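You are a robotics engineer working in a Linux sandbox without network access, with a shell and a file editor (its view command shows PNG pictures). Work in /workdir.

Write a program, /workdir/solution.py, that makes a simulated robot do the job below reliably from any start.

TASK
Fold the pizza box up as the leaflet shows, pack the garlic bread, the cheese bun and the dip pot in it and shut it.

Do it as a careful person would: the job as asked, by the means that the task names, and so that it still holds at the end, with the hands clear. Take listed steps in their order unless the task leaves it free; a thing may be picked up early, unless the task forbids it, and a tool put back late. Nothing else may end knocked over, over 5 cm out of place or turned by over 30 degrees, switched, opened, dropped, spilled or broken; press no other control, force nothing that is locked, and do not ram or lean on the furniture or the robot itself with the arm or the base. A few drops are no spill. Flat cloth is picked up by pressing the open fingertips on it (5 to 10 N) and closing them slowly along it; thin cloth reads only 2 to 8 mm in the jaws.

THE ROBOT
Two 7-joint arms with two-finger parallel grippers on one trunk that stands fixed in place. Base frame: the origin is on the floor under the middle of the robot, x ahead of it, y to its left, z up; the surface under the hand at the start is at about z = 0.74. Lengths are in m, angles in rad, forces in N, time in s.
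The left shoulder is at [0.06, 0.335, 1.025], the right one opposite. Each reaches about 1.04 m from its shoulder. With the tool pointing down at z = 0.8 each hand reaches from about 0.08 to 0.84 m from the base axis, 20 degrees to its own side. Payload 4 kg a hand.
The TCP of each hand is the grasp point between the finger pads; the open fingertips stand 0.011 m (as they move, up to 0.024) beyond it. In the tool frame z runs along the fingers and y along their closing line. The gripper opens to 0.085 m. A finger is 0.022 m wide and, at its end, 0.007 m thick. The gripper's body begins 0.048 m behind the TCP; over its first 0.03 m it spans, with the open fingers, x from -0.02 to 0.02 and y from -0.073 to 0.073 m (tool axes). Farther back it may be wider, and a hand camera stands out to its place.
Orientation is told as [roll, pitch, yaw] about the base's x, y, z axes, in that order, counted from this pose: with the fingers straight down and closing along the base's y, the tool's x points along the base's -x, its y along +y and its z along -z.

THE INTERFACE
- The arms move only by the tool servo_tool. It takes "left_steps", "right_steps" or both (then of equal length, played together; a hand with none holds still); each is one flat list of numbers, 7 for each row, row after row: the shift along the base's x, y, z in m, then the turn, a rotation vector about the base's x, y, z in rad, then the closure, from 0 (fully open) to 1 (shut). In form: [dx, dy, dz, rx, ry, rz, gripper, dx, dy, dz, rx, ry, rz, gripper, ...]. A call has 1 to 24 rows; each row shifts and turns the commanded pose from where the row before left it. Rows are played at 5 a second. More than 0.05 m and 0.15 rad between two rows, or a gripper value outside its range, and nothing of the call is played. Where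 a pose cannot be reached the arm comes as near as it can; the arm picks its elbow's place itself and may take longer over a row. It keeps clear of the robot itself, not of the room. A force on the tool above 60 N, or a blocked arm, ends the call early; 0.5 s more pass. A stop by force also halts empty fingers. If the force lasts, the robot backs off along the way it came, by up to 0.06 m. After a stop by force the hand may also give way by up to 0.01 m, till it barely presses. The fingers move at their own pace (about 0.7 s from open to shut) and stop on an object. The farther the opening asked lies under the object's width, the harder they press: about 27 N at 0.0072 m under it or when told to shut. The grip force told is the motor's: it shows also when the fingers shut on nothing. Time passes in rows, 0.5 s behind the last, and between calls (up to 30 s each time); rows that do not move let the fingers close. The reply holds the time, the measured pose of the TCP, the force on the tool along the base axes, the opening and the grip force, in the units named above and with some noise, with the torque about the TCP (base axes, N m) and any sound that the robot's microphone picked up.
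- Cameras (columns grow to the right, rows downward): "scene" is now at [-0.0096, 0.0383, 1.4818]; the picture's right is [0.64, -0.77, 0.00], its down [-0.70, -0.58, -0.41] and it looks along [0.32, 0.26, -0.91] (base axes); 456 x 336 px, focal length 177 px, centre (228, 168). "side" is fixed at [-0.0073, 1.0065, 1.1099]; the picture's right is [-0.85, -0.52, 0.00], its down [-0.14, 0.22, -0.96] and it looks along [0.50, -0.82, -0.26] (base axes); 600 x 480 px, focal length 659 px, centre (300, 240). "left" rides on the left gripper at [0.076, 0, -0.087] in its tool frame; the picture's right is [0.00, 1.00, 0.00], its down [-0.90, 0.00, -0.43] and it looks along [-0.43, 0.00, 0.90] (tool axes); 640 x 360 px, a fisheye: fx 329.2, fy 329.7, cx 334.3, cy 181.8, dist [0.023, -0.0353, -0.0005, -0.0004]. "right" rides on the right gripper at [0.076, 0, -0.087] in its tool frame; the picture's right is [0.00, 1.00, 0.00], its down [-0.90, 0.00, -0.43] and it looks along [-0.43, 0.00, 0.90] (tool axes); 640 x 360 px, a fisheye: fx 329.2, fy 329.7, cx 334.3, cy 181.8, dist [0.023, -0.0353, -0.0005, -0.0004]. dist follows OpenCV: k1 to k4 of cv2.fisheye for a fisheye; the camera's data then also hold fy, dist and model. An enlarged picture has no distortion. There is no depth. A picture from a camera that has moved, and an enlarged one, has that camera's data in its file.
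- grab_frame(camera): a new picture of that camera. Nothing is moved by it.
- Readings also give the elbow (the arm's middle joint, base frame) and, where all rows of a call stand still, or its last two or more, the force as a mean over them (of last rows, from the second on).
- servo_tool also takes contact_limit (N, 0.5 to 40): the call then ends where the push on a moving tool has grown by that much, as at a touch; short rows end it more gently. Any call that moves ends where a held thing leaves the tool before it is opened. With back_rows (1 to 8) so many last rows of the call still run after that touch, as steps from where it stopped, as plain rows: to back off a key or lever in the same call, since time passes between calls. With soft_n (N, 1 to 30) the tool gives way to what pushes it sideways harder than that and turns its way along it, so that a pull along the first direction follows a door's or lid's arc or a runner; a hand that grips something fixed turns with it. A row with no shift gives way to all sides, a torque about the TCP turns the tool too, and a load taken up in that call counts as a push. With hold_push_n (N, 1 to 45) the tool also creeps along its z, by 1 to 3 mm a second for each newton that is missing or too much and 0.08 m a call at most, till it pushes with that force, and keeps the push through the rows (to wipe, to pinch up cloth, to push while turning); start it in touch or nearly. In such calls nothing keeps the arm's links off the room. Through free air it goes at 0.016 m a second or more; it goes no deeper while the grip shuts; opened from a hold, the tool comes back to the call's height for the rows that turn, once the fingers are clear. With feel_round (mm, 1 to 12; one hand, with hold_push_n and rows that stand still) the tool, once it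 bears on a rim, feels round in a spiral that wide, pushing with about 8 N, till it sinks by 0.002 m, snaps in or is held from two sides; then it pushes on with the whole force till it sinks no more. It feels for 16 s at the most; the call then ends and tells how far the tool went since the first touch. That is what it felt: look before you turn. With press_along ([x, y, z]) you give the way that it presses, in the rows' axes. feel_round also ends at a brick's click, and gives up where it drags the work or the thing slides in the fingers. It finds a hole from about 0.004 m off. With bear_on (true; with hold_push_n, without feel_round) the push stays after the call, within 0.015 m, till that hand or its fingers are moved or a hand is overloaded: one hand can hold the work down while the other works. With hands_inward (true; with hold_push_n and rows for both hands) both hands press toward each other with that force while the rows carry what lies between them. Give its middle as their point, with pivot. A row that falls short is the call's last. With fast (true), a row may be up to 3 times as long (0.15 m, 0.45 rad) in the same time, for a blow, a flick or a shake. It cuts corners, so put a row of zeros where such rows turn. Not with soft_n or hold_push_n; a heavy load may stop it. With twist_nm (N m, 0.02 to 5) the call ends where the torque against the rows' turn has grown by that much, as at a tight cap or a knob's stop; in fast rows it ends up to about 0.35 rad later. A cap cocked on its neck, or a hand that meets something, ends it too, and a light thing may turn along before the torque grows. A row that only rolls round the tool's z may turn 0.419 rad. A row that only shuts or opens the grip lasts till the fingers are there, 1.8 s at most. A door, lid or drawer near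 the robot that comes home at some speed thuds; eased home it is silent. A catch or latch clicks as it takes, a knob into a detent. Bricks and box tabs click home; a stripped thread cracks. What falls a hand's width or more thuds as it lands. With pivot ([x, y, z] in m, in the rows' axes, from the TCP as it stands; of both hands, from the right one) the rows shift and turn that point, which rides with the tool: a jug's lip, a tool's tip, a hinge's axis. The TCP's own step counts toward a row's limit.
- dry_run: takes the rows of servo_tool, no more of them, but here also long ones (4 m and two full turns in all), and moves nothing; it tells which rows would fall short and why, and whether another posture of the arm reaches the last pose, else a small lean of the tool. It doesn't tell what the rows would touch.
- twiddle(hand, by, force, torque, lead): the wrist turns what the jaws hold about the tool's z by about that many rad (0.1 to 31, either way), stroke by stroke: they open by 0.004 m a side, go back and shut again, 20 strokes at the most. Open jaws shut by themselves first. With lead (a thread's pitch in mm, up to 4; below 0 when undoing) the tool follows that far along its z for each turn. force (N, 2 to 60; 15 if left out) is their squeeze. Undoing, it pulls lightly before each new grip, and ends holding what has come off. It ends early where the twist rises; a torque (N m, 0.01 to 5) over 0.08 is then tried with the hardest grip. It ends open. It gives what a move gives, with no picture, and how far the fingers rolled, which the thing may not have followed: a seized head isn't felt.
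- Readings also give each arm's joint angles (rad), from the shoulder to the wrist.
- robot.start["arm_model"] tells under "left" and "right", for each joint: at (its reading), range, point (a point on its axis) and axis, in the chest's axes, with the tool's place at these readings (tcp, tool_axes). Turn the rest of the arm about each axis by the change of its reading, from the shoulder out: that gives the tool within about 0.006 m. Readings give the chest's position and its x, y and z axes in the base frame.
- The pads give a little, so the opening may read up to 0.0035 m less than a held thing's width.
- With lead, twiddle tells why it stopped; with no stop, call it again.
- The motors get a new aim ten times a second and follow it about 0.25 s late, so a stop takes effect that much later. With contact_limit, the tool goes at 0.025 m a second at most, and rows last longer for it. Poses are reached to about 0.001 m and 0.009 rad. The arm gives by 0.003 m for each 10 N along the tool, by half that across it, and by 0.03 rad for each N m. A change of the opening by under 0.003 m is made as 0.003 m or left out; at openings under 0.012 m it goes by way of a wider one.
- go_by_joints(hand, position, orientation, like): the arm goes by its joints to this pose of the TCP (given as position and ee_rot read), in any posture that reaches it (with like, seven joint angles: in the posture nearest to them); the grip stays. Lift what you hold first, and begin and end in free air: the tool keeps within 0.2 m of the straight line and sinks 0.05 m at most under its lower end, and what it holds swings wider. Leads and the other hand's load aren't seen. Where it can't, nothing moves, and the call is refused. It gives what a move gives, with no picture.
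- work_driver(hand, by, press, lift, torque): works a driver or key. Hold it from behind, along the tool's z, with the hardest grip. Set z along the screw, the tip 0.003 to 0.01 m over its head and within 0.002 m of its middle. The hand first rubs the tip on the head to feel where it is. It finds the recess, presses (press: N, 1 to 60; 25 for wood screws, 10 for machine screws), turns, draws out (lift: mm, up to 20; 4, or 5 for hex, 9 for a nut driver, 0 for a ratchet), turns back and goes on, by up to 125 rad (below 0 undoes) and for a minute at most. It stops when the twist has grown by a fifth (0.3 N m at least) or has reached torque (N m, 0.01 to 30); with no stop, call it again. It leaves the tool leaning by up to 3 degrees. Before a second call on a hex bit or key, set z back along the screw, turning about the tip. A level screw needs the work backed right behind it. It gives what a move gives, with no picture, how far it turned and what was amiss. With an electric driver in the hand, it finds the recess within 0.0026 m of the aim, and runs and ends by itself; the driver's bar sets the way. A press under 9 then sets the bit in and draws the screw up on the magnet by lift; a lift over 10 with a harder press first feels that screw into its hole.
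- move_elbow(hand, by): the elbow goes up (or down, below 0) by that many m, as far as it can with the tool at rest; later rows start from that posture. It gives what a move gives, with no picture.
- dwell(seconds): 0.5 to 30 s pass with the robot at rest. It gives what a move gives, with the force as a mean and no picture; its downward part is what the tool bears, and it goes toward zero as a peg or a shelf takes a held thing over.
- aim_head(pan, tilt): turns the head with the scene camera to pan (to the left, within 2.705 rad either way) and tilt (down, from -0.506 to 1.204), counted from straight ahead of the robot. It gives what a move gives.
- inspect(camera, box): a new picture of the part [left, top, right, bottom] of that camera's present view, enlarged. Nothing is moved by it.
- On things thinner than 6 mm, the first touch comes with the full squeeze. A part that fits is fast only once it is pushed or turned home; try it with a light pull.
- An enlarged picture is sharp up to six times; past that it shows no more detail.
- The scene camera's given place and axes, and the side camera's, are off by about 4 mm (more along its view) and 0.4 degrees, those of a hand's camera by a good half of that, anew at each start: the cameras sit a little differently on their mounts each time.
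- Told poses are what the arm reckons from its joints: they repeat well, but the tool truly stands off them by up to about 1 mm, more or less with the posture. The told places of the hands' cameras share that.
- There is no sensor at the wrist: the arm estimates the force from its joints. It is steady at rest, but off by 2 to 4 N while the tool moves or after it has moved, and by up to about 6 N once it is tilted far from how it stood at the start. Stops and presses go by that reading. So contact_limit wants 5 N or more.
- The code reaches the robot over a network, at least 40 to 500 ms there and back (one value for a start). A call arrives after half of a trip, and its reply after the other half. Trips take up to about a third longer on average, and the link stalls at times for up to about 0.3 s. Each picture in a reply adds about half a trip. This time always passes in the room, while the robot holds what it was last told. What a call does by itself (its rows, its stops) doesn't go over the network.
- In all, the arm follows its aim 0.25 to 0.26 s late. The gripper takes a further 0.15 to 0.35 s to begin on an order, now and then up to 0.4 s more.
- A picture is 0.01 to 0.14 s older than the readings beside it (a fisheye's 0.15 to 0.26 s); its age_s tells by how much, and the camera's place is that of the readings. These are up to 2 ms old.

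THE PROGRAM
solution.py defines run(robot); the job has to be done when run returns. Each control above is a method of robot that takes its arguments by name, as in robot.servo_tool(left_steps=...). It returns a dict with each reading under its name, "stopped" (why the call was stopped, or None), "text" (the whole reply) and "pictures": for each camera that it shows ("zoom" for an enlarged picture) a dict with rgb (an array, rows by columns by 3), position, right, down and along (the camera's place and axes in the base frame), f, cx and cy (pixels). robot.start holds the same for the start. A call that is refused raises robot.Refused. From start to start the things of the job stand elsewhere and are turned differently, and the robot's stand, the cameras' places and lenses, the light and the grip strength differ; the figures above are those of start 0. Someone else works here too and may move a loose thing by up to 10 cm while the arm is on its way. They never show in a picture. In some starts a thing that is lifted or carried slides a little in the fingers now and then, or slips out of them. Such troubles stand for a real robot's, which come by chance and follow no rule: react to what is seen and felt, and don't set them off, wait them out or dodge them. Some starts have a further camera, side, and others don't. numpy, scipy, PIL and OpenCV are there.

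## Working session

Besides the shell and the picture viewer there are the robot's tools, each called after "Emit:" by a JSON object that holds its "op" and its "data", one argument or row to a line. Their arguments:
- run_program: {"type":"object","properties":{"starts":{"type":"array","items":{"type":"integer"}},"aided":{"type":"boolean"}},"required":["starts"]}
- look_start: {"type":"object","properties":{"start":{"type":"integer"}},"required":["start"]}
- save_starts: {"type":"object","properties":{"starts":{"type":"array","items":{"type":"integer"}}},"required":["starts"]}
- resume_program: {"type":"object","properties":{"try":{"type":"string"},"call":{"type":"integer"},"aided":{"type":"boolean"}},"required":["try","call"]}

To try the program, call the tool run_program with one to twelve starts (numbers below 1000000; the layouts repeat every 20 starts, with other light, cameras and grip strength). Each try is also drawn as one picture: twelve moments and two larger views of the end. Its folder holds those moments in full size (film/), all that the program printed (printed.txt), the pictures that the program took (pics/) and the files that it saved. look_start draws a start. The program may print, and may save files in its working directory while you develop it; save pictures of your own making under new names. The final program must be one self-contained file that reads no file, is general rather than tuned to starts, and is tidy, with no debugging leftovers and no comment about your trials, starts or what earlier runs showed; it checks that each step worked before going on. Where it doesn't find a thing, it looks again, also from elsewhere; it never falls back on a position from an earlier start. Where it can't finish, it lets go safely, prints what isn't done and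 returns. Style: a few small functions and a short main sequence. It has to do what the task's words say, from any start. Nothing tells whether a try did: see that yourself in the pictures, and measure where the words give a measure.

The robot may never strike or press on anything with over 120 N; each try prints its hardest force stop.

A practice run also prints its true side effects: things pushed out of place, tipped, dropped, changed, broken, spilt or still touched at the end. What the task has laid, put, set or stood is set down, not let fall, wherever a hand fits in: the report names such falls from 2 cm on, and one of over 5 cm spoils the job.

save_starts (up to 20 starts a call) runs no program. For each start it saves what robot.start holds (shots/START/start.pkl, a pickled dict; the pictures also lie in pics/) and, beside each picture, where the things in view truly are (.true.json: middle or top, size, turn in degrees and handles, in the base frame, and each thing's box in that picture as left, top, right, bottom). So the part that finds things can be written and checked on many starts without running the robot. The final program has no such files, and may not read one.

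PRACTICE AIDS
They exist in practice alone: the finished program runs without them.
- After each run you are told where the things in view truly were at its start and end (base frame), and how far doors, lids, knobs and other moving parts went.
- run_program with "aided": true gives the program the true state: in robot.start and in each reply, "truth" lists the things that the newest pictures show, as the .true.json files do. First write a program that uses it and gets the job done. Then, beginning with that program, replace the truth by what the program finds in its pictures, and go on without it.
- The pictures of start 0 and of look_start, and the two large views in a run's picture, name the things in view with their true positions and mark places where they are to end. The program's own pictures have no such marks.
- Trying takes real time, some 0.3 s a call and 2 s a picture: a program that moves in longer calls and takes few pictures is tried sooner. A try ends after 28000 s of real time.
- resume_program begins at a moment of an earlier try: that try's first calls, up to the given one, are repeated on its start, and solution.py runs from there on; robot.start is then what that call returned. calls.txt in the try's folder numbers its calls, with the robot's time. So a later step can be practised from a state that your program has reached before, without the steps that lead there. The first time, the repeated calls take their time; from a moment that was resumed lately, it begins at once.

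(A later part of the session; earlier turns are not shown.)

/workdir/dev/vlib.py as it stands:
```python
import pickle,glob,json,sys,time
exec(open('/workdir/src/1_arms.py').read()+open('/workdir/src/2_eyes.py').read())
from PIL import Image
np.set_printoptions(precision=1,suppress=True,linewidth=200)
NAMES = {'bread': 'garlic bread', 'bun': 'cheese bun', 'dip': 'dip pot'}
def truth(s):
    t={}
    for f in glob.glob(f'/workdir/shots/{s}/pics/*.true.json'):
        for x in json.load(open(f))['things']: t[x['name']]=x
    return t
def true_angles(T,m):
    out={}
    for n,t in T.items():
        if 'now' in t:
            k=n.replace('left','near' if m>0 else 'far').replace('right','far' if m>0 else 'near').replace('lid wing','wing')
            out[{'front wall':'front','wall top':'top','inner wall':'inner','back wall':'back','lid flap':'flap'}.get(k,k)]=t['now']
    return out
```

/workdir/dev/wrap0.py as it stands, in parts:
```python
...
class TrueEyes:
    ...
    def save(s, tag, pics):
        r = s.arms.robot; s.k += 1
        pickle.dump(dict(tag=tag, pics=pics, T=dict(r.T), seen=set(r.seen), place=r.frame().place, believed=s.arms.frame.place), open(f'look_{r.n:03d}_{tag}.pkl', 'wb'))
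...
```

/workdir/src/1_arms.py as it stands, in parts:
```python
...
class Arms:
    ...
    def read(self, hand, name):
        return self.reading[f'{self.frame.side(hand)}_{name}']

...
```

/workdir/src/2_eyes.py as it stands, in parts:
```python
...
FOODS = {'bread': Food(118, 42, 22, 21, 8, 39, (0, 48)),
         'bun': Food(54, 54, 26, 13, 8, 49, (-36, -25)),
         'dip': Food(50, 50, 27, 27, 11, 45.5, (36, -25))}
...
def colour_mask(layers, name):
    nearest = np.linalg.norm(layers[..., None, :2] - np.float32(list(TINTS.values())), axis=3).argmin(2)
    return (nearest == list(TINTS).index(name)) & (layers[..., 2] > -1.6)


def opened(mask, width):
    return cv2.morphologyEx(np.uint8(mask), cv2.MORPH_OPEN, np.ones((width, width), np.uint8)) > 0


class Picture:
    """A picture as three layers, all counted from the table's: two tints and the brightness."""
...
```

View /workdir/runs/081_start105/film.png

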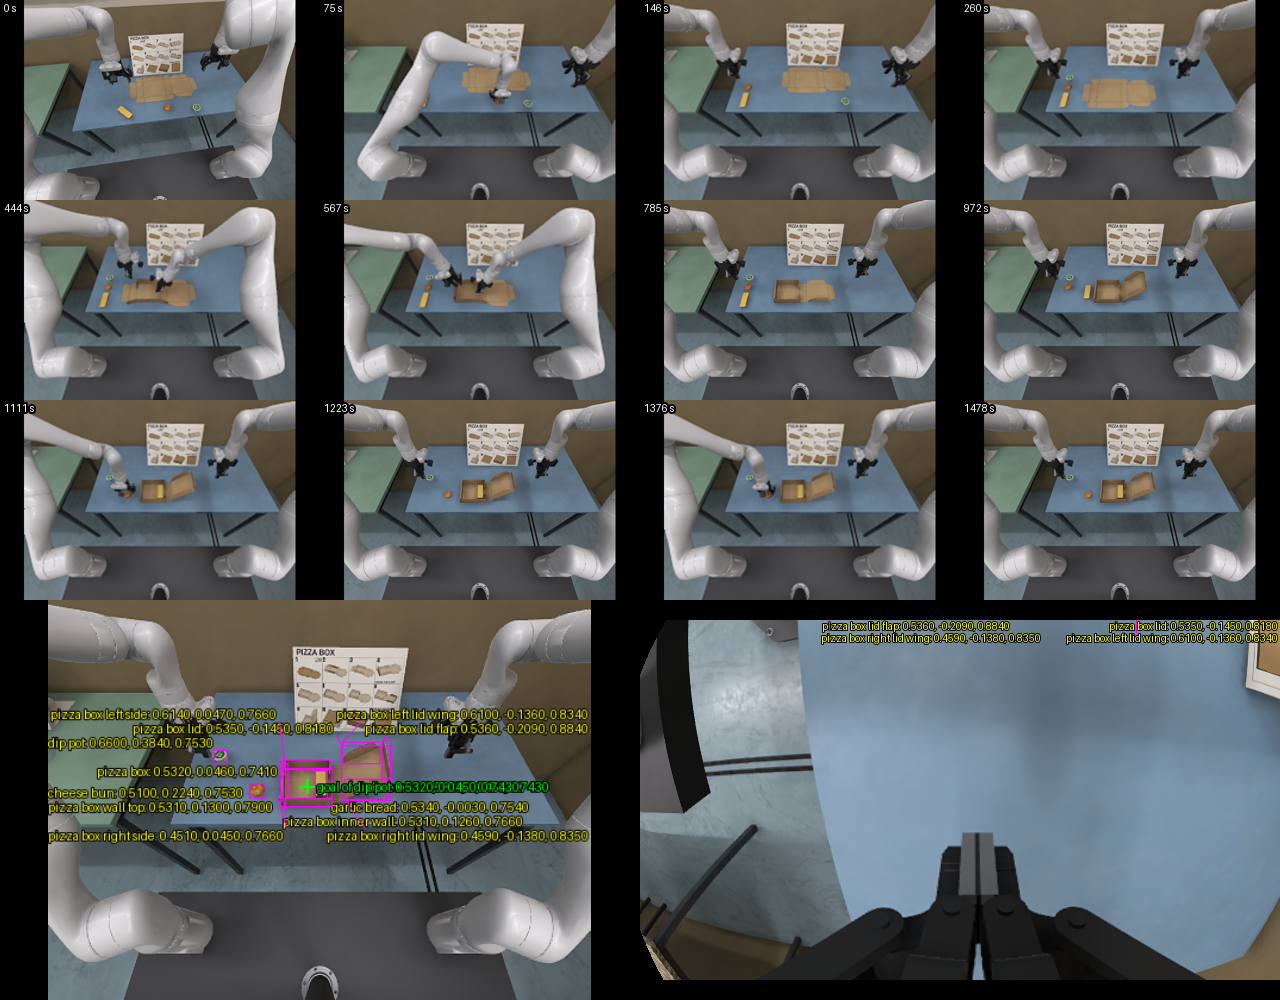

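```bash
cd /workdir && cat src/4_food.py; ls runs/081_start105 runs/081_start105/pics | head -120; head -c 1500 runs/081_start105/calls.txt
```

```text
# ---------------------------------------------------------------- the food

def obstacles(arms, name, foods, walls):
    """x, y, radius and top of all that stands in the way of this food, in the box's frame."""
    others = [(*arms.frame.on_table(point), 28, 28)
              for other in foods if other != name for point in footprint(other, *foods[other])]
    rim = [(x, y, 10, 52) for x, y in product(range(-80, 81, 20), repeat=2) if 80 in (abs(x), abs(y))]
    return np.array(others + rim * walls)


def hover(arms, hand, name, food, around):
    """The open hand just over a food: across the bread, else turned so that its fingers have most room."""
    place, inward = arms.frame.on_table(food[0]), np.sign(INWARD[hand])
    opening = FOODS[name].width + 22

    def room(yaw):
        fingers = place + np.outer((-1, 1), unit(yaw + 90)) * (opening / 2 + 5)
        return min(28, (np.linalg.norm(fingers[:, None] - around[:, :2], axis=2) - around[:, 2]).min())

    if name == 'bread':
        along = unit(food[1]) @ arms.frame.axes[:2, :2]
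        yaw = wrap(np.degrees(np.arctan2(along[1], along[0])) - 70 * inward, 180) + 70 * inward
    else:
        yaw = max(inward * np.arange(0, 180, 30), key=room)
    near = np.linalg.norm(place - around[:, :2], axis=1) < 85
    return at(*place, max(45, around[near, 3].max(initial=0) + 8), yaw, opening=opening)


def reach_for(arms, eyes, hand, name, foods, around):
    """Brings the hand over a food till its own camera agrees, since the food may be moved meanwhile."""
    for _ in range(6):
        over, now = hover(arms, hand, name, foods[name], around), arms.pose(hand)
        if not arms.reaches(hand, foods[name][0], -18):
            break
        arms.move({hand: [above(now, 90), above(over, 90), over]}, rest=1)
        seen = eyes.food_under(hand, name)
        if not seen:
            break
        foods[name], aimed = seen, over
        over = hover(arms, hand, name, seen, around)
        if np.linalg.norm((over - aimed)[:2]) < 15 and (name != 'bread' or abs(over[3] - aimed[3]) < 15):
            return over
    raise Mishap(f'the {name} is not where it was')


def pick(arms, eyes, hand, name, foods, around):
    """Takes a food with the lightest grip that lifts it, closing in one go, and tells the grip's pose."""
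    food = FOODS[name]
    for opening in food.grip - np.array([0, 0, 0.5, 1]):
        over = reach_for(arms, eyes, hand, name, foods, around)
        down = np.r_[over[:2], food.grip_height, over[3:]]
        grip = np.r_[down[:6], opening]
        arms.move({hand: over})
        arms.move({hand: down}, step=10, rest=2)
        arms.move({hand: grip}, rest=3)
        arms.settle(hand)
        before = eyes.food_held(hand, name)
        arms.move({hand: [grip + at(0, 0, z, 0) for z in (11, 4, 14)]}, step=8, rest=3)
        if (before ^ eyes.food_held(hand, name)).sum() < 0.1 * before.sum():
            return grip
        arms.move({hand: down + at(0, 0, 14, 0)}, rest=3)
    raise Mishap(f'no hold on the {name}')


def carry(arms, hand, name, path, around):
    """Carries a food low over the table, higher only past what is `around`, and sets it down."""
    way = np.vstack([np.linspace(a, b, 2 + int(np.linalg.norm((b - a)[:2]) / 16))[1:] for a, b in zip(path, path[1:])])
    shoulder = arms.frame.on_table(arms.shoulder(hand))
    for pose in way:
        pose[:2] = shoulder + (pose[:2] - shoulder) * max(1, 270 / np.linalg.norm(pose[:2] - shoulder))
        near = cdist(footprint(name, pose[:2], pose[3]), around[:, :2]).min(0) < around[:, 2] + 52
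        pose[2] = path[0][2] + around[near, 3].max(initial=4) + 10
    arms.move({hand: [*way, path[-1] + at(0, 0, 8, 0)]}, step=20, carrying=True)
    arms.move({hand: path[-1]}, step=3)


def move_food(arms, eyes, hand, name, foods, spot, into_box=False):
    """Tries once to set a food down at `spot` of the box's frame."""
    around = obstacles(arms, name, foods, into_box)
    try:
        grip = pick(arms, eyes, hand, name, foods, around)
        goal = at(*spot, grip[2] + 3 * into_box + 0.5, 0, opening=grip[6])
        gate = [np.r_[goal[0], -165, goal[2:]]] if into_box and grip[1] < -165 else []
        carry(arms, hand, name, [grip, *gate, goal], around)
    except Mishap as mishap:
        print(f'{mishap}; looking again')
    arms.let_go([hand])


def gap_to(frame, places):
    """How far places lie from the flat blank."""
    x, y = frame.on_table(places).T
    return np.hypot(np.maximum(abs(x) - 130, 0), np.maximum(abs(y - 73) - 264, 0))


def gap_to_work(eyes, places):
    """How far a food at these places is clear of the blank's way to the bench, and beyond its front end there."""
    sweep = [gap_to(frame, places) - 45 for frame in slide_path(eyes.true_frame(), eyes.bench)]
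    return np.min(sweep + [-275 - eyes.bench.on_table(places)[:, 1]], 0)


def free_spot(arms, eyes, hand, name, foods):
    """A spot that the front hand reaches: for that hand one clear of the work, for the lid hand the nearest."""
    spots = eyes.table[arms.reaches(hand, eyes.table, 20) & arms.reaches('front', eyes.table, 20)]
    others = np.vstack([footprint(other, *foods[other]) for other in foods if other != name])
    for shift in footprint(name, 0, 0):
        ends = spots + shift
        clear = gap_to_work(eyes, ends) > 25 if hand == 'front' else gap_to(eyes.true_frame(), ends) > 50
        spots = spots[clear & (cdist(ends, others).min(1) > 76) & (ends[:, 0] >= eyes.table[:, 0].min())]
        if not len(spots):
            raise Trouble(f'no room to set the {name} aside')
    if hand == 'front':
        cost = spots[:, 0] + 2 * gap_to(eyes.bench, spots)
    else:
        cost = cdist(spots, [arms.shoulder('front'), foods[name][0]]) @ (0.5, 1)
    return arms.frame.on_table(spots[cost.argmin()])


def clear_bench(arms, eyes):
    """Sets aside the foods that are in the way; the lid hand passes on what the front hand cannot reach."""
    for moves in range(12):
        foods = eyes.find_foods()
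        todo = [name for name, food in foods.items()
                if gap_to_work(eyes, footprint(name, *food)).min() < 0 or not arms.reaches('front', food[0])]
        if not todo:
            return moves > 0
        arms.frame = eyes.bench
        name = min(todo, key=lambda name: arms.frame.on_table(foods[name][0])[1])
        hand = 'front' if arms.reaches('front', foods[name][0]) else 'lid'
        arms.stand_back([OTHER[hand]])
        move_food(arms, eyes, hand, name, foods, free_spot(arms, eyes, hand, name, foods))
    raise Trouble('cannot clear the food out of the way')


def nudge_box(arms, by=45):
    """Drags the empty box by its floor, so that a finger fits between its front wall and what lies there."""
    pin = holder('front', 0, -40)
    arms.move({'front': [above(pin), above(pin, 15)]})
    arms.move({'front': [pin + arms.push(0, 0, -15) + at(0, y, 0, 0) for y in (0, by)]}, step=5)
    arms.retire(['front'])


def pack(arms, eyes, name):
    """Puts a food in the box till it is seen there: the bread along one end, the others in the other half."""
    for _ in range(6):
        foods = eyes.find_foods()
        lie, bread = (arms.frame.on_table(footprint(which, *foods[which])) for which in (name, 'bread'))
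        x, y = FOODS[name].packed
        if name != 'bread' and bread[1, 1] < 0:
            y = 8 - y
        in_place = abs(lie[:, 1]).min() > 34 if name == 'bread' else all(abs(lie[0] - (x, 1.4 * y)) < (16, 28))
        if in_place and abs(lie).max() < 64:
            return
        if name == 'bread' and -145 < lie[:, 1].max() < -88:
            attempt(arms, nudge_box)
        else:
            move_food(arms, eyes, 'front', name, foods, (x, y), into_box=True)
        eyes.locate()
    raise Trouble(f'the {name} is not in the box')


runs/081_start105:
calls.txt
film
film.png
pics
printed.txt
solution.py

runs/081_start105/pics:
000_left.json
000_left.png
000_right.json
000_right.png
000_scene.json
000_scene.png
000_side.json
000_side.png
006_scene.json
006_scene.png
009_zoom.json
009_zoom.png
010_zoom.json
010_zoom.png
011_scene.json
011_scene.png
014_left.json
014_left.png
024_left.json
024_left.png
026_left.json
026_left.png
034_scene.json
034_scene.png
038_left.json
038_left.png
047_left.json
047_left.png
049_left.json
049_left.png
059_scene.json
059_scene.png
063_right.json
063_right.png
071_right.json
071_right.png
074_right.json
074_right.png
082_scene.json
082_scene.png
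087_left.json
087_left.png
092_scene.json
092_scene.png
095_right.json
095_right.png
104_right.json
104_right.png
106_right.json
106_right.png
113_scene.json
113_scene.png
118_left.json
118_left.png
126_left.json
126_left.png
128_left.json
128_left.png
136_scene.json
136_scene.png
139_zoom.json
139_zoom.png
140_zoom.json
140_zoom.png
149_zoom.json
149_zoom.png
150_zoom.json
150_zoom.png
156_zoom.json
156_zoom.png
158_zoom.json
158_zoom.png
160_left.json
160_left.png
161_right.json
161_right.png
164_left.json
164_left.png
165_right.json
165_right.png
169_zoom.json
169_zoom.png
170_zoom.json
170_zoom.png
171_scene.json
171_scene.png
186_zoom.json
186_zoom.png
187_zoom.json
187_zoom.png
188_scene.json
188_scene.png
199_zoom.json
199_zoom.png
200_zoom.json
200_zoom.png
201_scene.json
201_scene.png
215_zoom.json
215_zoom.png
216_zoom.json
216_zoom.png
217_scene.json
217_scene.png
228_zoom.json
228_zoom.png
229_zoom.json
229_zoom.png
230_scene.json
230_scene.png
241_zoom.json
1 2.8 s go_by_joints
2 16.6 s go_by_joints
3 17.6 s servo_tool
4 19.0 s aim_head
5 19.4 s grab_frame
6 21.2 s servo_tool
7 23.1 s servo_tool
8 23.4 s inspect
9 23.9 s inspect
10 24.8 s grab_frame
11 26.7 s servo_tool
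12 29.7 s servo_tool
13 30.0 s grab_frame
14 31.8 s servo_tool
15 33.8 s servo_tool
16 35.5 s servo_tool
17 37.3 s dwell
18 39.1 s dwell
19 40.9 s dwell
20 41.2 s grab_frame
21 43.9 s servo_tool
22 44.3 s grab_frame
23 48.3 s servo_tool
24 49.7 s servo_tool
25 51.8 s servo_tool
26 53.6 s servo_tool
27 56.9 s servo_tool
28 57.2 s grab_frame
29 59.1 s servo_tool
30 63.8 s servo_tool
31 64.1 s grab_frame
32 65.4 s servo_tool
33 67.4 s servo_tool
34 69.0 s servo_tool
35 70.9 s dwell
36 72.7 s dwell
37 74.5 s dwell
38 74.8 s grab_frame
39 77.5 s servo_tool
40 77.8 s grab_frame
41 83.7 s servo_tool
42 87.0 s servo_tool
43 88.4 s servo_tool
44 90.5 s servo_tool
45 92.3 s servo_tool
46 95.5 s servo_tool
47 95.8 s grab_frame
48 98.4 s servo_tool
49 102.5 s servo_tool
50 102.8 s grab_frame
51 104.1 s servo_tool
52 106.1 s servo_tool
53 108.2 s servo_tool
54 110.0 s dwell
55 111.9 s dwell
56 113.7 s dwell
57 114.0 s grab_frame
58 116.7 s servo_tool
59 117.0 s grab_frame
60 119.5 s servo_tool
61 120.9 s servo_tool
62 122.9 s servo_tool
63 124.8 s servo_tool
64 128.0 s servo_tool
65 128.3 s grab_frame
66 131.1 s servo_tool
67 136.8 s servo_tool
68 137.8 s servo_tool
69 138.1 s grab_frame
70 140.4 s servo_tool
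71 141.8 s servo_tool
72 146.3 s servo_tool
73 146.6 s grab_frame
7
```

```bash
cd /workdir && cat runs/081_start105/printed.txt; ls runs/081_start105/pics/*.png | sed 's/.*\///' | tail -n 130 | tr '\n' ' '; grep -n "def food_held" -A32 src/2_eyes.py; grep -n "FOODS" -B12 -A6 src/2_eyes.py | sed -n 1,50p
```

```text
the dip is not where it was; looking again
the food slipped from the fingers; looking again
the food slipped from the fingers; looking again
no hold on the bun; looking again
no hold on the bun; looking again
no hold on the bun; looking again
no hold on the bun; looking again
no hold on the bun; looking again
Stopped: the bun is not in the box. Not done: pack food, shut box
279_zoom.png 280_scene.png 296_zoom.png 297_zoom.png 298_scene.png 328_zoom.png 329_zoom.png 336_zoom.png 337_zoom.png 338_scene.png 348_zoom.png 349_zoom.png 350_scene.png 360_zoom.png 361_zoom.png 362_scene.png 375_zoom.png 376_zoom.png 377_scene.png 387_zoom.png 388_zoom.png 389_scene.png 402_zoom.png 403_zoom.png 404_scene.png 414_zoom.png 415_zoom.png 416_scene.png 429_zoom.png 430_zoom.png 431_scene.png 447_zoom.png 448_zoom.png 449_scene.png 451_left.png 458_left.png 460_left.png 465_zoom.png 466_zoom.png 467_scene.png 472_zoom.png 473_zoom.png 474_scene.png 476_left.png 483_left.png 485_left.png 491_zoom.png 492_zoom.png 493_scene.png 494_scene.png 496_left.png 503_left.png 505_left.png 510_zoom.png 511_zoom.png 512_scene.png 514_left.png 521_left.png 523_left.png 526_left.png 533_left.png 535_left.png 538_left.png 545_left.png 547_left.png 551_left.png 558_left.png 560_left.png 565_zoom.png 566_zoom.png 567_scene.png 569_left.png 576_left.png 578_left.png 581_left.png 588_left.png 591_left.png 594_left.png 601_left.png 603_left.png 607_left.png 614_left.png 616_left.png 621_zoom.png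 622_zoom.png 623_scene.png 625_left.png 632_left.png 634_left.png 637_left.png 644_left.png 646_left.png 649_left.png 656_left.png 658_left.png 661_left.png 669_left.png 671_left.png 676_zoom.png 677_zoom.png 678_scene.png 680_left.png 687_left.png 689_left.png 692_left.png 699_left.png 701_left.png 704_left.png 711_left.png 713_left.png 716_left.png 724_left.png 726_left.png 731_zoom.png 732_zoom.png 733_scene.png 735_left.png 742_left.png 744_left.png 747_left.png 754_left.png 756_left.png 759_left.png 766_left.png 768_left.png 771_left.png 778_left.png 780_left.png 786_zoom.png 787_zoom.png 277:    def food_held(self, hand, name):
278-        """Where a food shows in the hand's own picture."""
279-        mask = colour_mask(self.take(self.arms.frame.side(hand)).layers, name)
280-        return opened(~opened(~opened(mask, 3), 19), 19)
281-
282-    def true_frame(self):
283-        return Frame(*(frame_of(self.box).place - self.bias))
284-
285-    def head_fit(self):
286-        pictures = [self.close_up(frame_of(self.box).to_base([10, y, 20])) for y in (-40, 200)]
287-        return BoxFit(pictures, self.box, (0, 70), (260, 320))
288-
289-    def locate(self, *moved):
290-        """Measures the box anew after these creases were bent, and makes it the arms' frame."""
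291-        for look in range(3):
292-            if look:
293-                self.overview = self.take('scene')
294-                self.box.update(self.search('box', lambda picture: box_in(picture, self.box)))
295-            fit = self.head_fit()
296-            bent = [name for name in PANELS if (self.box[name] or name in moved) and name not in self.locked]
297-            box = fit.refine(fit.scan(self.box, moved), PLACE, (4, 2))
298-            self.box = fit.refine(fit.scan(box, bent if look else moved), PLACE + (bent or ['depth']))
299-            if fit.misfit(self.box) < 1500:
300-                self.arms.frame = self.true_frame()
301-                return self.box
302-        raise Trouble('the box does not look as it should')
303-
304-    def calibrate(self):
305-        """Measures the flat blank with each hand's camera from two sides, so that its errors cancel, to learn the head's."""
306-        spots, seen = {'front': (0, -60), 'lid': (0, 240)}, {'front': [], 'lid': []}
307-        for swing in (-90, 90):
308-            self.arms.move({hand: at(*spots[hand], 200, INWARD[hand] + swing, opening=85) for hand in spots}, rest=2)
309-            for hand, spot in spots.items():
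2-
3-@dataclass
4-class Food:
5-    length: float
6-    width: float
7-    height: float
8-    seen_at: float          # the height of the outline that its colour shows
9-    grip_height: float      # of the fingertips over its foot
10-    grip: float             # the opening that holds it without a dent
11-    packed: tuple
12-
13-
14:FOODS = {'bread': Food(118, 42, 22, 21, 8, 39, (0, 48)),
15-         'bun': Food(54, 54, 26, 13, 8, 49, (-36, -25)),
16-         'dip': Food(50, 50, 27, 27, 11, 45.5, (36, -25))}
17-
18-# log(red / green) and log(green / blue), less those of the table
19-TINTS = {'table': (0, 0), 'grey': (0.14, 0.14), 'card': (0.36, 0.43),
20-         'bread': (0.33, 0.8), 'bun': (0.62, 0.72), 'dip': (-0.25, 0.55)}
--
137-                corners = self.pixels(self.corner + outline @ [unit(angle), unit(angle + 90)])
138-                cv2.fillPoly(shape, [corners + 16 * half], 1, shift=4)
139-            around = (distance_transform_edt(1 - shape) * self.size < 10) - np.float32(shape)
140-            kernel = np.float32(shape / shape.sum() - 0.5 * around / around.sum())
141-            scores = cv2.GaussianBlur(cv2.filter2D(mask, -1, kernel, borderType=cv2.BORDER_CONSTANT), (0, 0), 2 / self.size)
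142-            found.append((scores.max(), self.grid.reshape(-1, 2)[scores.argmax()], angle))
143-        score, place, angle = max(found, key=lambda f: f[0])
144-        return (place, angle) if score > least else None
145-
146-
147-def food_in(picture, name, middle=(450, 0), reach=(350, 620), size=3):
148-    """A food's place and heading, or None."""
149:    view = TopView([picture], middle, reach, size, FOODS[name].seen_at)
150-    if name == 'bread':
151-        return view.match(name, [np.array([(56, 19), (56, -19), (-56, -19), (-56, 19)])], range(0, 180, 3), 0.35)
152-    return view.match(name, [unit(np.arange(0, 360, 15)).T * {'bun': 26, 'dip': 19}[name]], [0], 0.35)
153-
154-
155-def box_in(picture, box):
--
256-        self.box.update(self.search('box', lambda picture: box_in(picture, self.box)))
257-        view = TopView([self.overview])
258-        (ahead, across), layers = np.moveaxis(view.grid, 2, 0), cv2.GaussianBlur(view.layers, (0, 0), 1)
259-        bare = opened((np.linalg.norm(layers[..., :2], axis=2) < 0.05) & (layers[..., 2] > -0.45), 7)
260-        edge = np.percentile(ahead[bare], 0.5)
261-        white = opened(colour_mask(view.layers, 'grey') & (layers[..., 2] > 0.15), 3)
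262-        leaflet = ahead[white & (ahead > edge + 300) & (abs(across) < 380)].min(initial=1000)
263-        table = cv2.fillConvexPoly(np.zeros(bare.shape, np.uint8), cv2.convexHull(cv2.findNonZero(np.uint8(bare))), 1)
264-        self.table = view.grid[(distance_transform_edt(table) * view.size > 55) & (ahead < leaflet - 40)]
265-        mirror = frame_of(self.box).mirror
```

```bash
cd /workdir && python3 - <<'E'
from PIL import Image
ns=[496,503,505,514,521,523,533,535,558,560,576,578]
W=Image.new('RGB',(426*3,240*4))
for i,n in enumerate(ns):
    W.paste(Image.open(f'runs/081_start105/pics/{n}_left.png').resize((426,240)),(426*(i%3),240*(i//3)))
W.save('dev/m105.png')
E
sed -n 20,75p src/2_eyes.py; sed -n 265,281p src/2_eyes.py
```

```text
         'bread': (0.33, 0.8), 'bun': (0.62, 0.72), 'dip': (-0.25, 0.55)}


def blank_panels():
    """name: (parent, a point of its crease, the way from the crease to the free edge, its outline when flat)."""
    def whole(*half):
        return np.array([*half, *[(-x, y) for x, y in reversed(half)]])

    panels = {
        'floor': (None, (0, 0), (0, 1), whole((81.4, -86.6), (81.4, 86.7))),
        'front': ('floor', (0, -86.6), (0, -1), whole((83, -86.6), (83, -134.5))),
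        'top': ('front', (0, -134.5), (0, -1), whole((79, -134.5), (79, -141.4))),
        'inner': ('top', (0, -141.4), (0, -1), whole((79, -141.4), (76, -187), (62, -187), (60, -190), (30, -190), (28, -187))),
        'back': ('floor', (0, 86.7), (0, 1), whole((82, 86.7), (82, 134.6))),
        'lid': ('back', (0, 134.6), (0, 1), whole((78, 134.6), (78, 297.8))),
        'flap': ('lid', (0, 297.8), (0, 1), whole((72.5, 297.8), (60.5, 337)))}
    side = [(81.4, -83.3), (129.5, -83.3), (129.5, 83.3), (81.4, 83.3)]
    wing = [(77, 140), (91, 146), (101, 156), (109, 168), (116, 184), (116, 275), (77, 290)]
    for name, s in NEAR_FAR:
        panels[name + ' side'] = 'floor', (s * 81.4, 0), (s, 0), np.multiply(side, (s, 1))
        panels[name + ' wing'] = 'lid', (s * 77, 0), (s, 0), np.multiply(wing, (s, 1))
        for end, e, tip in (('front', -1, 142), ('back', 1, 137.5)):
            ear = [(84.5, 83.3), (84.5, tip), (117, tip), (128, tip - 19), (128, 83.3)]
            panels[f'{name} {end} ear'] = name + ' side', (0, e * 83.3), (0, e), np.multiply(ear, (s, e))
    return panels


PANELS = blank_panels()
PLACE = ['x', 'y', 'heading']


def frame_of(box):
    return Frame(*(box[key] for key in PLACE))


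def is_flat(box):
    return not any(box[name] for name in PANELS)


def folded(box):
    """The corners of each panel's two faces, for a box given by its place and the angles of its creases."""
    frame, placed = frame_of(box), {None: (np.eye(3), np.array([0, 0, 1.5]))}
    for name, (parent, crease, out, outline) in PANELS.items():
        axes, shift = placed[parent]
        bend = cv2.Rodrigues(np.radians(box[name]) * np.array([out[1], -out[0], 0.0]))[0]
        axes, shift = placed[name] = axes @ bend, shift + axes @ ((*crease, 0) - bend[:, :2] @ crease)
        middle = outline @ axes[:, :2].T + shift
        yield frame.to_base([middle - 1.5 * axes[:, 2], middle + 1.5 * axes[:, 2]])


def footprint(name, place, heading):
    """Points along a food's middle; it reaches 30 mm from them at most."""
    return np.array([place + far * unit(heading) for far in ((-38, 0, 38) if name == 'bread' else (0,))])


# ---------------------------------------------------------------- seeing
        mirror = frame_of(self.box).mirror
        self.bench = Frame(min(max(450, edge + 165), leaflet - 200), -80 * mirror, 90 - 90 * mirror)

    def find_foods(self, names=FOODS):
        self.overview = self.take('scene')
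        found = {name: self.search(name, lambda picture: food_in(picture, name)) for name in names}
        return {name: (place - self.bias[:2], heading) for name, (place, heading) in found.items()}

    def food_under(self, hand, name):
        middle = self.arms.frame.to_base(self.arms.pose(hand)[:3])[:2]
        return food_in(self.take(self.arms.frame.side(hand)), name, middle, (160, 160), 1)

    def food_held(self, hand, name):
        """Where a food shows in the hand's own picture."""
        mask = colour_mask(self.take(self.arms.frame.side(hand)).layers, name)
        return opened(~opened(~opened(mask, 3), 19), 19)
```

View /workdir/dev/m105.png

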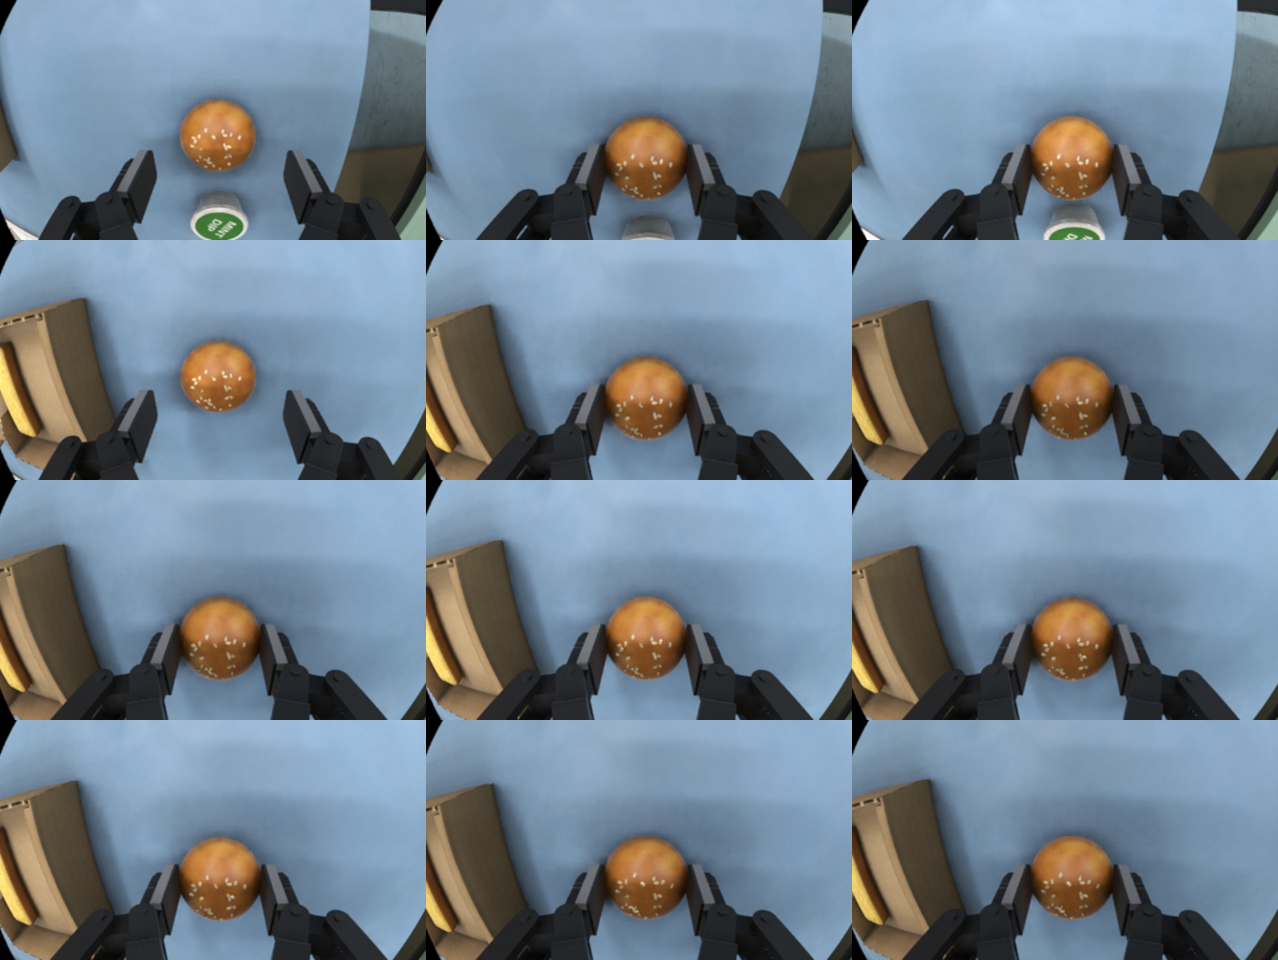

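```bash
cd /workdir && sed -n 75,135p src/2_eyes.py; sed -n 215,256p src/2_eyes.py; cat dev/v7.py | head -30
```

```text
# ---------------------------------------------------------------- seeing

def colour_mask(layers, name):
    nearest = np.linalg.norm(layers[..., None, :2] - np.float32(list(TINTS.values())), axis=3).argmin(2)
    return (nearest == list(TINTS).index(name)) & (layers[..., 2] > -1.6)


def opened(mask, width):
    return cv2.morphologyEx(np.uint8(mask), cv2.MORPH_OPEN, np.ones((width, width), np.uint8)) > 0


class Picture:
    """A picture as three layers, all counted from the table's: two tints and the brightness."""

    def __init__(self, data):
        self.data, self.eye = data, 1000 * np.array(data['position'])
        light = np.log(data['rgb'].astype(np.float32) + 4)
        tint, brightness = -np.diff(light), light.mean(2)
        warmth = np.where(brightness > 3.8, cv2.blur(tint.sum(2), (9, 9)), np.inf)
        table = warmth <= np.sort(warmth, None)[warmth.size // 8]
        self.layers = np.dstack([tint - np.median(tint[table], 0), brightness - np.median(brightness[table])])

    def project(self, points):
        data = self.data
        x, y, z = ((points - self.eye) @ data[axis] for axis in ('right', 'down', 'along'))
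        scale = 1 / np.maximum(z, 1e-6)
        if data.get('dist') is not None:
            angle = np.arctan2(np.hypot(x, y), z)
            scale = angle * np.polyval([*data['dist'][::-1], 1], angle ** 2) / (np.hypot(x, y) + 1e-6)
        return np.array([data['f'] * x * scale + data['cx'], data.get('fy', data['f']) * y * scale + data['cy']])


class TopView:
    """Pictures from one place, laid on the level plane `z` over the table; `size` is that of a pixel."""

    def __init__(self, pictures, middle=(550, 0), reach=(500, 700), size=5, z=0, heading=0):
        self.eye, self.size, self.level = pictures[0].eye, size, TABLE + z
        self.axes = np.array([unit(heading), unit(heading + 90)])
        self.corner = middle - reach @ self.axes
        self.grid = self.corner + size * np.dstack(np.meshgrid(*(np.arange(2 * r / size) for r in reach))) @ self.axes
        self.layers = np.full((*self.grid.shape[:2], 3), np.nan, np.float32)
        for picture in pictures:
            u, v = np.float32(picture.project(np.insert(self.grid, 2, self.level, axis=2))) - 0.5
            laid = cv2.remap(picture.layers, u, v, cv2.INTER_LINEAR, borderValue=[np.nan] * 3)
            self.layers = np.where(np.isnan(self.layers), laid, self.layers)
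        self.layers[np.isnan(self.layers[..., 2])] = 0, 0, -2

    def on_plane(self, points):
        rays = points - self.eye
        return self.eye[:2] + rays[..., :2] * (self.level - self.eye[2]) / rays[..., 2:]

    def pixels(self, places):
        """In sixteenths of a pixel, as OpenCV draws."""
        return np.round((places - self.corner) @ self.axes.T * 16 / self.size).astype(np.int32)

    def match(self, colour, outlines, turns, least):
        """The place and the turn at which a shape covers a colour best, or None if that is less than `least`."""
        mask, found = np.float32(colour_mask(self.layers, colour)), []
        half = int((np.linalg.norm(np.vstack(outlines), axis=1).max() + 12) / self.size + 1)
        for angle in turns:
            shape = np.zeros((2 * half + 1,) * 2, np.uint8)

class Eyes:
    """Keeps track of the foods and of the box: its place as the head sees it and the angles of its creases."""

    def __init__(self, arms):
        self.arms, self.robot = arms, arms.robot
        self.box = dict.fromkeys([*PLACE, 'depth', *PANELS], 0)
        self.bias = np.zeros(3)     # how far the head sees the box off its true place
        self.locked = set()         # creases that the front wall holds square

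    def lock(self, *creases):
        self.locked.update(creases)
        self.box.update(dict.fromkeys(creases, 90))

    def take(self, camera):
        return Picture(self.robot.grab_frame(camera=camera)['pictures'][camera])

    def close_up(self, point, reach=190):
        half = self.overview.data['f'] * reach / ((point - self.overview.eye) @ self.overview.data['along']) * np.array([1, 0.74])
        middle = np.clip(self.overview.project(point), half, self.overview.layers.shape[1::-1] - half)
        box = np.r_[middle - half, middle + half].round().astype(int).tolist()
        return Picture(self.robot.inspect(camera='scene', box=box)['pictures']['zoom'])

    def search(self, what, find):
        """Tries `find` on the head's view; failing that, with the hands drawn back and the head turned."""
        for pan in (None, 0, 0.5, -0.5):
            if pan is None:
                picture = self.overview
            else:
                self.arms.stand_back()
                self.robot.aim_head(pan=pan, tilt=HEAD_TILT)
                picture = self.take('scene')
                self.robot.aim_head(pan=0, tilt=HEAD_TILT)
            if found := find(picture):
                return found
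        raise Trouble(f'cannot see the {what}')

    def survey(self):
        """Finds the blank, the table's usable points and the bench: the place between edge and leaflet to fold at."""
        self.robot.aim_head(pan=0, tilt=HEAD_TILT)
        self.overview = self.take('scene')
        self.box.update(self.search('box', lambda picture: box_in(picture, self.box)))
exec(open('/workdir/dev/vlib.py').read())
from multiprocessing import Pool
import os
cv2.setNumThreads(1)
def short(k): return ''.join(w[0] for w in k.split()) if ' ' in k else k
class E(Eyes):
    def __init__(s,d):
        s.d=d; s.arms=type('A',(),{})(); s.box=dict(d['was']); s.bias=d['bias']; s.locked=set(); s.looks=0
    def head_fit(s):
        s.looks+=1
        if s.looks>1: raise Trouble('x')
        s.fit=BoxFit([Picture(p) for p in s.d['pics']], s.box, (0, 70), (260, 320)); return s.fit
    def take(s,c): raise Trouble('x')
def one(f):
    d=pickle.load(open(f,'rb')); e=E(d); m=frame_of(e.box).mirror; A=true_angles(d['T'],m); moved=d['moved']
    if d['was']['inner']>60:
        e.lock('top','inner')
        if 'front' not in moved: e.lock('front', 'near side', 'far side', 'near front ear', 'far front ear')
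    if moved and moved[0]!='lid': moved=(moved[0],*[n for n,p in PANELS.items() if p[0]==moved[0] and n not in ('lid',*e.locked)])
    t=time.time()
    try: e.locate(*moved)
    except Trouble: pass
    def err(b):
        t=Frame(*d['place']); g=Frame(*(frame_of(b).place-d['bias'])); return np.r_[t.from_base(g.origin)[:2], wrap(g.place[2]-t.place[2])]
    ang=lambda b:{k:b[k]-A[k] for k in PANELS if k in A}
    return f,moved,err(d['box']),err(e.box),e.fit.misfit(d['box']),e.fit.misfit(e.box),ang(d['box']),ang(e.box),time.time()-t,bool(d['bias'].any()),A
if __name__=='__main__':
    F=sorted(glob.glob('/workdir/runs/07[1-9]*/look_*_locate.pkl')+glob.glob('/workdir/runs/070_start8/look_*_locate.pkl'))
    R=Pool(os.cpu_count()).map(one,F,1); pickle.dump(R,open('/tmp/v7.pkl','wb'))
    G={}
```

```bash
cd /workdir && cat > dev/v8.py <<'E'
exec(open('/workdir/dev/vlib.py').read())
from PIL import Image
import json
def load(p):
    d=json.load(open(p.replace('.png','.json'))); d['rgb']=np.array(Image.open(p).convert('RGB')); return d
def held(p,name):
    mask=colour_mask(Picture(load(p)).layers,name); return opened(~opened(~opened(mask, 3), 19), 19)
if __name__=='__main__':
    rows=[]
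    for a,b in ((503,505),(521,523),(533,535)):
        A,B=(held(f'runs/081_start105/pics/{n}_left.png','bun') for n in (a,b))
        print(a,A.sum(),B.sum(),(A^B).sum())
        rows.append(np.dstack([A,B,B])*255)
    Image.fromarray(np.uint8(np.hstack(rows))).resize((1280,240)).save('dev/m105b.png')
E
python3 dev/v8.py; cat runs/081_start105/pics/521_left.json
```

```text
503 10952 10954 112
521 11528 11633 1525
533 11134 11227 1491
{"position": [0.4352, 0.2323, 0.856], "right": [0.0061, 1.0, 0.002], "down": [0.9035, -0.0064, 0.4285], "along": [0.4285, -0.0007, -0.9035], "f": 329.2, "cx": 334.3, "cy": 181.8, "fy": 329.7, "dist": [0.023, -0.0353, -0.0005, -0.0004], "model": "fisheye", "age_s": 0.164}
```

View /workdir/dev/m105b.png

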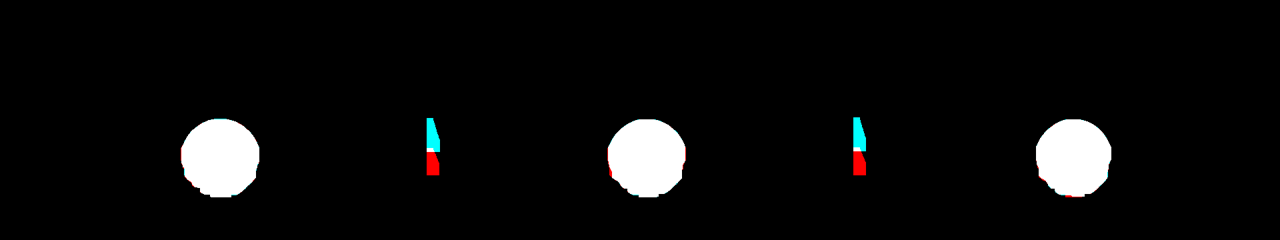

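```bash
cd /workdir && cat > dev/v9.py <<'E'
exec(open('/workdir/dev/v8.py').read().split("if __name__")[0])
from scipy.ndimage import label
from multiprocessing import Pool
import os
def new(p,name):
    pic=Picture(load(p)); mask=opened(~opened(~opened(colour_mask(pic.layers,name), 3), 19), 19)
    blobs=label(mask)[0]; mid=blobs[:, round(pic.data['cx'])]
    return mask & (blobs==np.bincount(mid[mid>0],minlength=1).argmax())
def one(ab):
    a,b=ab; L=Picture(load(a)).layers
    name=max(FOODS,key=lambda n: colour_mask(L,n)[190:270,300:370].sum())
    r=[]
    for f in (held,new):
        A,B=f(a,name),f(b,name); r+=[A.sum(),(A^B).sum()/max(1,A.sum())]
    return a,name,r
pairs=[]
for d in sorted(glob.glob('runs/07[5-9]*')+glob.glob('runs/08*')):
    for side in ('left','right'):
        F=sorted(glob.glob(f'{d}/pics/*_{side}.json'))
        for a,b in zip(F,F[1:]):
            pa,pb=(np.array(json.load(open(f))['position']) for f in (a,b))
            if np.hypot(*(pb-pa)[:2])<0.002 and 0.011<(pb-pa)[2]<0.017 and pa[2]<0.87: pairs.append((a.replace('.json','.png'),b.replace('.json','.png')))
R=Pool(os.cpu_count()).map(one,pairs)
print(len(R))
for n in FOODS:
    v=np.array([r[2] for r in R if r[1]==n]); print(n,len(v),'old',np.percentile(v[:,1],[50,90,100]).round(3),'new',np.percentile(v[:,3],[50,90,100]).round(3),'size',v[:,2].min(),v[:,2].max())
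for a,n,r in R:
    if max(r[1],r[3])>0.05: print(a[5:],n,np.round(r,3))
E
python3 dev/v9.py
python3 - <<'E'
import itertools
for s in ('080_start109','081_start102','081_start101'):
    L=[l.split() for l in open(f'/workdir/runs/{s}/calls.txt')]
    out=[]
    for k,g in itertools.groupby(L,key=lambda l:l[3]):
        g=list(g)
        if k=='servo_tool' and len(g)>18: out.append((g[0][0],len(g)))
    print(s,out)
E
```

```text
162
bread 43 old [0.  0.  0.2] new [0.  0.  0.4] size 13440.0 27378.0
bun 77 old [0.  0.7 0.8] new [0.  0.7 0.7] size 9819.0 12073.0
dip 42 old [0. 0. 0.] new [0. 0. 0.] size 7268.0 8535.0
078_start54/pics/024_left.png bread [16237.      0.1 14671.      0. ]
078_start55/pics/023_left.png bread [21482.      0.1 20246.      0. ]
080_start103/pics/023_left.png bread [19721.      0.1 14845.      0. ]
081_start102/pics/023_left.png bread [18475.      0.2 14292.      0.4]
081_start102/pics/642_left.png bun [10876.      0.1 10516.      0. ]
081_start105/pics/521_left.png bun [11528.      0.1 10860.      0. ]
081_start105/pics/533_left.png bun [11134.      0.1 10449.      0. ]
081_start105/pics/535_left.png bun [11227.      0.8 10416.      0.7]
081_start105/pics/545_left.png bun [11053.      0.1 10373.      0. ]
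081_start105/pics/547_left.png bun [11169.      0.8 10346.      0.7]
081_start105/pics/558_left.png bun [11389.      0.1 10704.      0. ]
081_start105/pics/560_left.png bun [11534.      0.7 10698.      0.7]
081_start105/pics/576_left.png bun [11654.      0.1 10976.      0. ]
081_start105/pics/578_left.png bun [11796.      0.8 10943.      0.7]
081_start105/pics/588_left.png bun [11638.      0.1 10958.      0. ]
081_start105/pics/591_left.png bun [11812.      0.8 10941.      0.7]
081_start105/pics/601_left.png bun [11583.      0.1 10893.      0. ]
081_start105/pics/603_left.png bun [11714.      0.7 10854.      0.7]
081_start105/pics/614_left.png bun [11353.      0.1 10663.      0. ]
081_start105/pics/632_left.png bun [11781.      0.1 11070.      0. ]
081_start105/pics/634_left.png bun [11924.      0.7 11036.      0.7]
081_start105/pics/644_left.png bun [12053.      0.1 11348.      0. ]
081_start105/pics/646_left.png bun [12268.      0.7 11369.      0.7]
081_start105/pics/656_left.png bun [11634.      0.1 10935.      0. ]
081_start105/pics/658_left.png bun [12073.      0.7 10953.      0.7]
081_start105/pics/669_left.png bun [11387.      0.1 10661.      0. ]
081_start105/pics/671_left.png bun [11553.      0.7 10667.      0.7]
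081_start105/pics/687_left.png bun [11840.      0.1 11117.      0. ]
081_start105/pics/689_left.png bun [11928.      0.7 11059.      0.7]
081_start105/pics/699_left.png bun [11984.      0.1 11231.      0. ]
081_start105/pics/701_left.png bun [12082.      0.7 11218.      0.7]
081_start105/pics/711_left.png bun [11549.      0.1 10830.      0. ]
081_start105/pics/713_left.png bun [11774.      0.7 10878.      0.7]
081_start105/pics/724_left.png bun [11676.      0.1 10930.      0. ]
081_start105/pics/742_left.png bun [11714.      0.1 11023.      0. ]
081_start105/pics/744_left.png bun [11898.      0.7 11025.      0.7]
081_start105/pics/754_left.png bun [11773.      0.1 11037.      0. ]
081_start105/pics/756_left.png bun [11908.      0.7 11028.      0.7]
081_start105/pics/766_left.png bun [11830.      0.1 11072.      0. ]
081_start105/pics/768_left.png bun [11853.      0.7 10992.      0.7]
081_start105/pics/778_left.png bun [11375.      0.1 10657.      0. ]
081_start108/pics/029_left.png bread [15651.      0.1 13440.      0. ]
080_start109 [('217', 41), ('261', 41), ('312', 40), ('355', 39)]
081_start102 [('339', 26)]
081_start101 [('219', 24)]
```

```bash
cd /workdir && cat > dev/v10.py <<'E'
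exec(open('/workdir/dev/v9.py').read().split("def one")[0])
rows=[]
for d,a in (('081_start102','023'),('080_start103','023'),('078_start55','023')):
    F=sorted(glob.glob(f'runs/{d}/pics/*_left.png')); i=F.index(f'runs/{d}/pics/{a}_left.png'); a,b=F[i:i+2]
    A,B=held(a,'bread'),held(b,'bread')
    rows.append(np.hstack([load(a)['rgb'],load(b)['rgb'],np.dstack([A,B,B])*255]))
Image.fromarray(np.uint8(np.vstack(rows))).resize((1280,720)).save('dev/m105b.png')
E
python3 dev/v10.py; ls runs/081_start102/pics/*.png | sed 's/.*\///;s/.png//' | tr '\n' ' '
```

```text
000_left 000_right 000_scene 000_side 006_scene 009_zoom 010_zoom 011_scene 014_left 023_left 026_left 030_left 040_left 042_left 050_scene 054_left 062_left 065_left 074_scene 078_left 086_left 089_left 098_scene 101_scene 105_scene 109_scene 113_zoom 114_zoom 123_zoom 124_zoom 131_zoom 132_zoom 135_left 136_right 139_left 140_right 144_zoom 145_zoom 146_scene 149_scene 153_scene 157_scene 173_zoom 174_zoom 175_scene 178_scene 182_scene 186_scene 198_zoom 199_zoom 200_scene 215_zoom 216_zoom 217_scene 220_scene 224_scene 228_scene 240_zoom 241_zoom 242_scene 245_scene 249_scene 253_scene 265_zoom 266_zoom 267_scene 270_scene 274_scene 278_scene 290_zoom 291_zoom 292_scene 295_scene 299_scene 303_scene 315_zoom 316_zoom 317_scene 320_scene 324_scene 328_scene 339_zoom 341_zoom 342_scene 345_scene 349_scene 353_scene 370_zoom 371_zoom 372_scene 400_zoom 401_zoom 408_zoom 409_zoom 410_scene 420_zoom 421_zoom 422_scene 425_scene 429_scene 433_scene 444_zoom 445_zoom 446_scene 459_zoom 460_zoom 461_scene 471_zoom 472_zoom 473_scene 476_scene 480_scene 484_scene 498_zoom 499_zoom 500_scene 503_scene 507_scene 511_scene 522_zoom 523_zoom 524_scene 527_scene 531_scene 535_scene 549_zoom 550_zoom 551_scene 554_scene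 558_scene 562_scene 579_zoom 580_zoom 581_scene 584_scene 588_scene 592_scene 595_left 603_left 605_left 612_zoom 613_zoom 614_scene 615_scene 617_left 624_left 626_left 631_zoom 632_zoom 633_scene 635_left 642_left 644_left 651_zoom 652_zoom 653_scene 654_scene 657_scene 661_scene 665_scene 668_left 670_left 677_left 679_left 685_zoom 686_zoom 687_scene 704_zoom 705_zoom 
```

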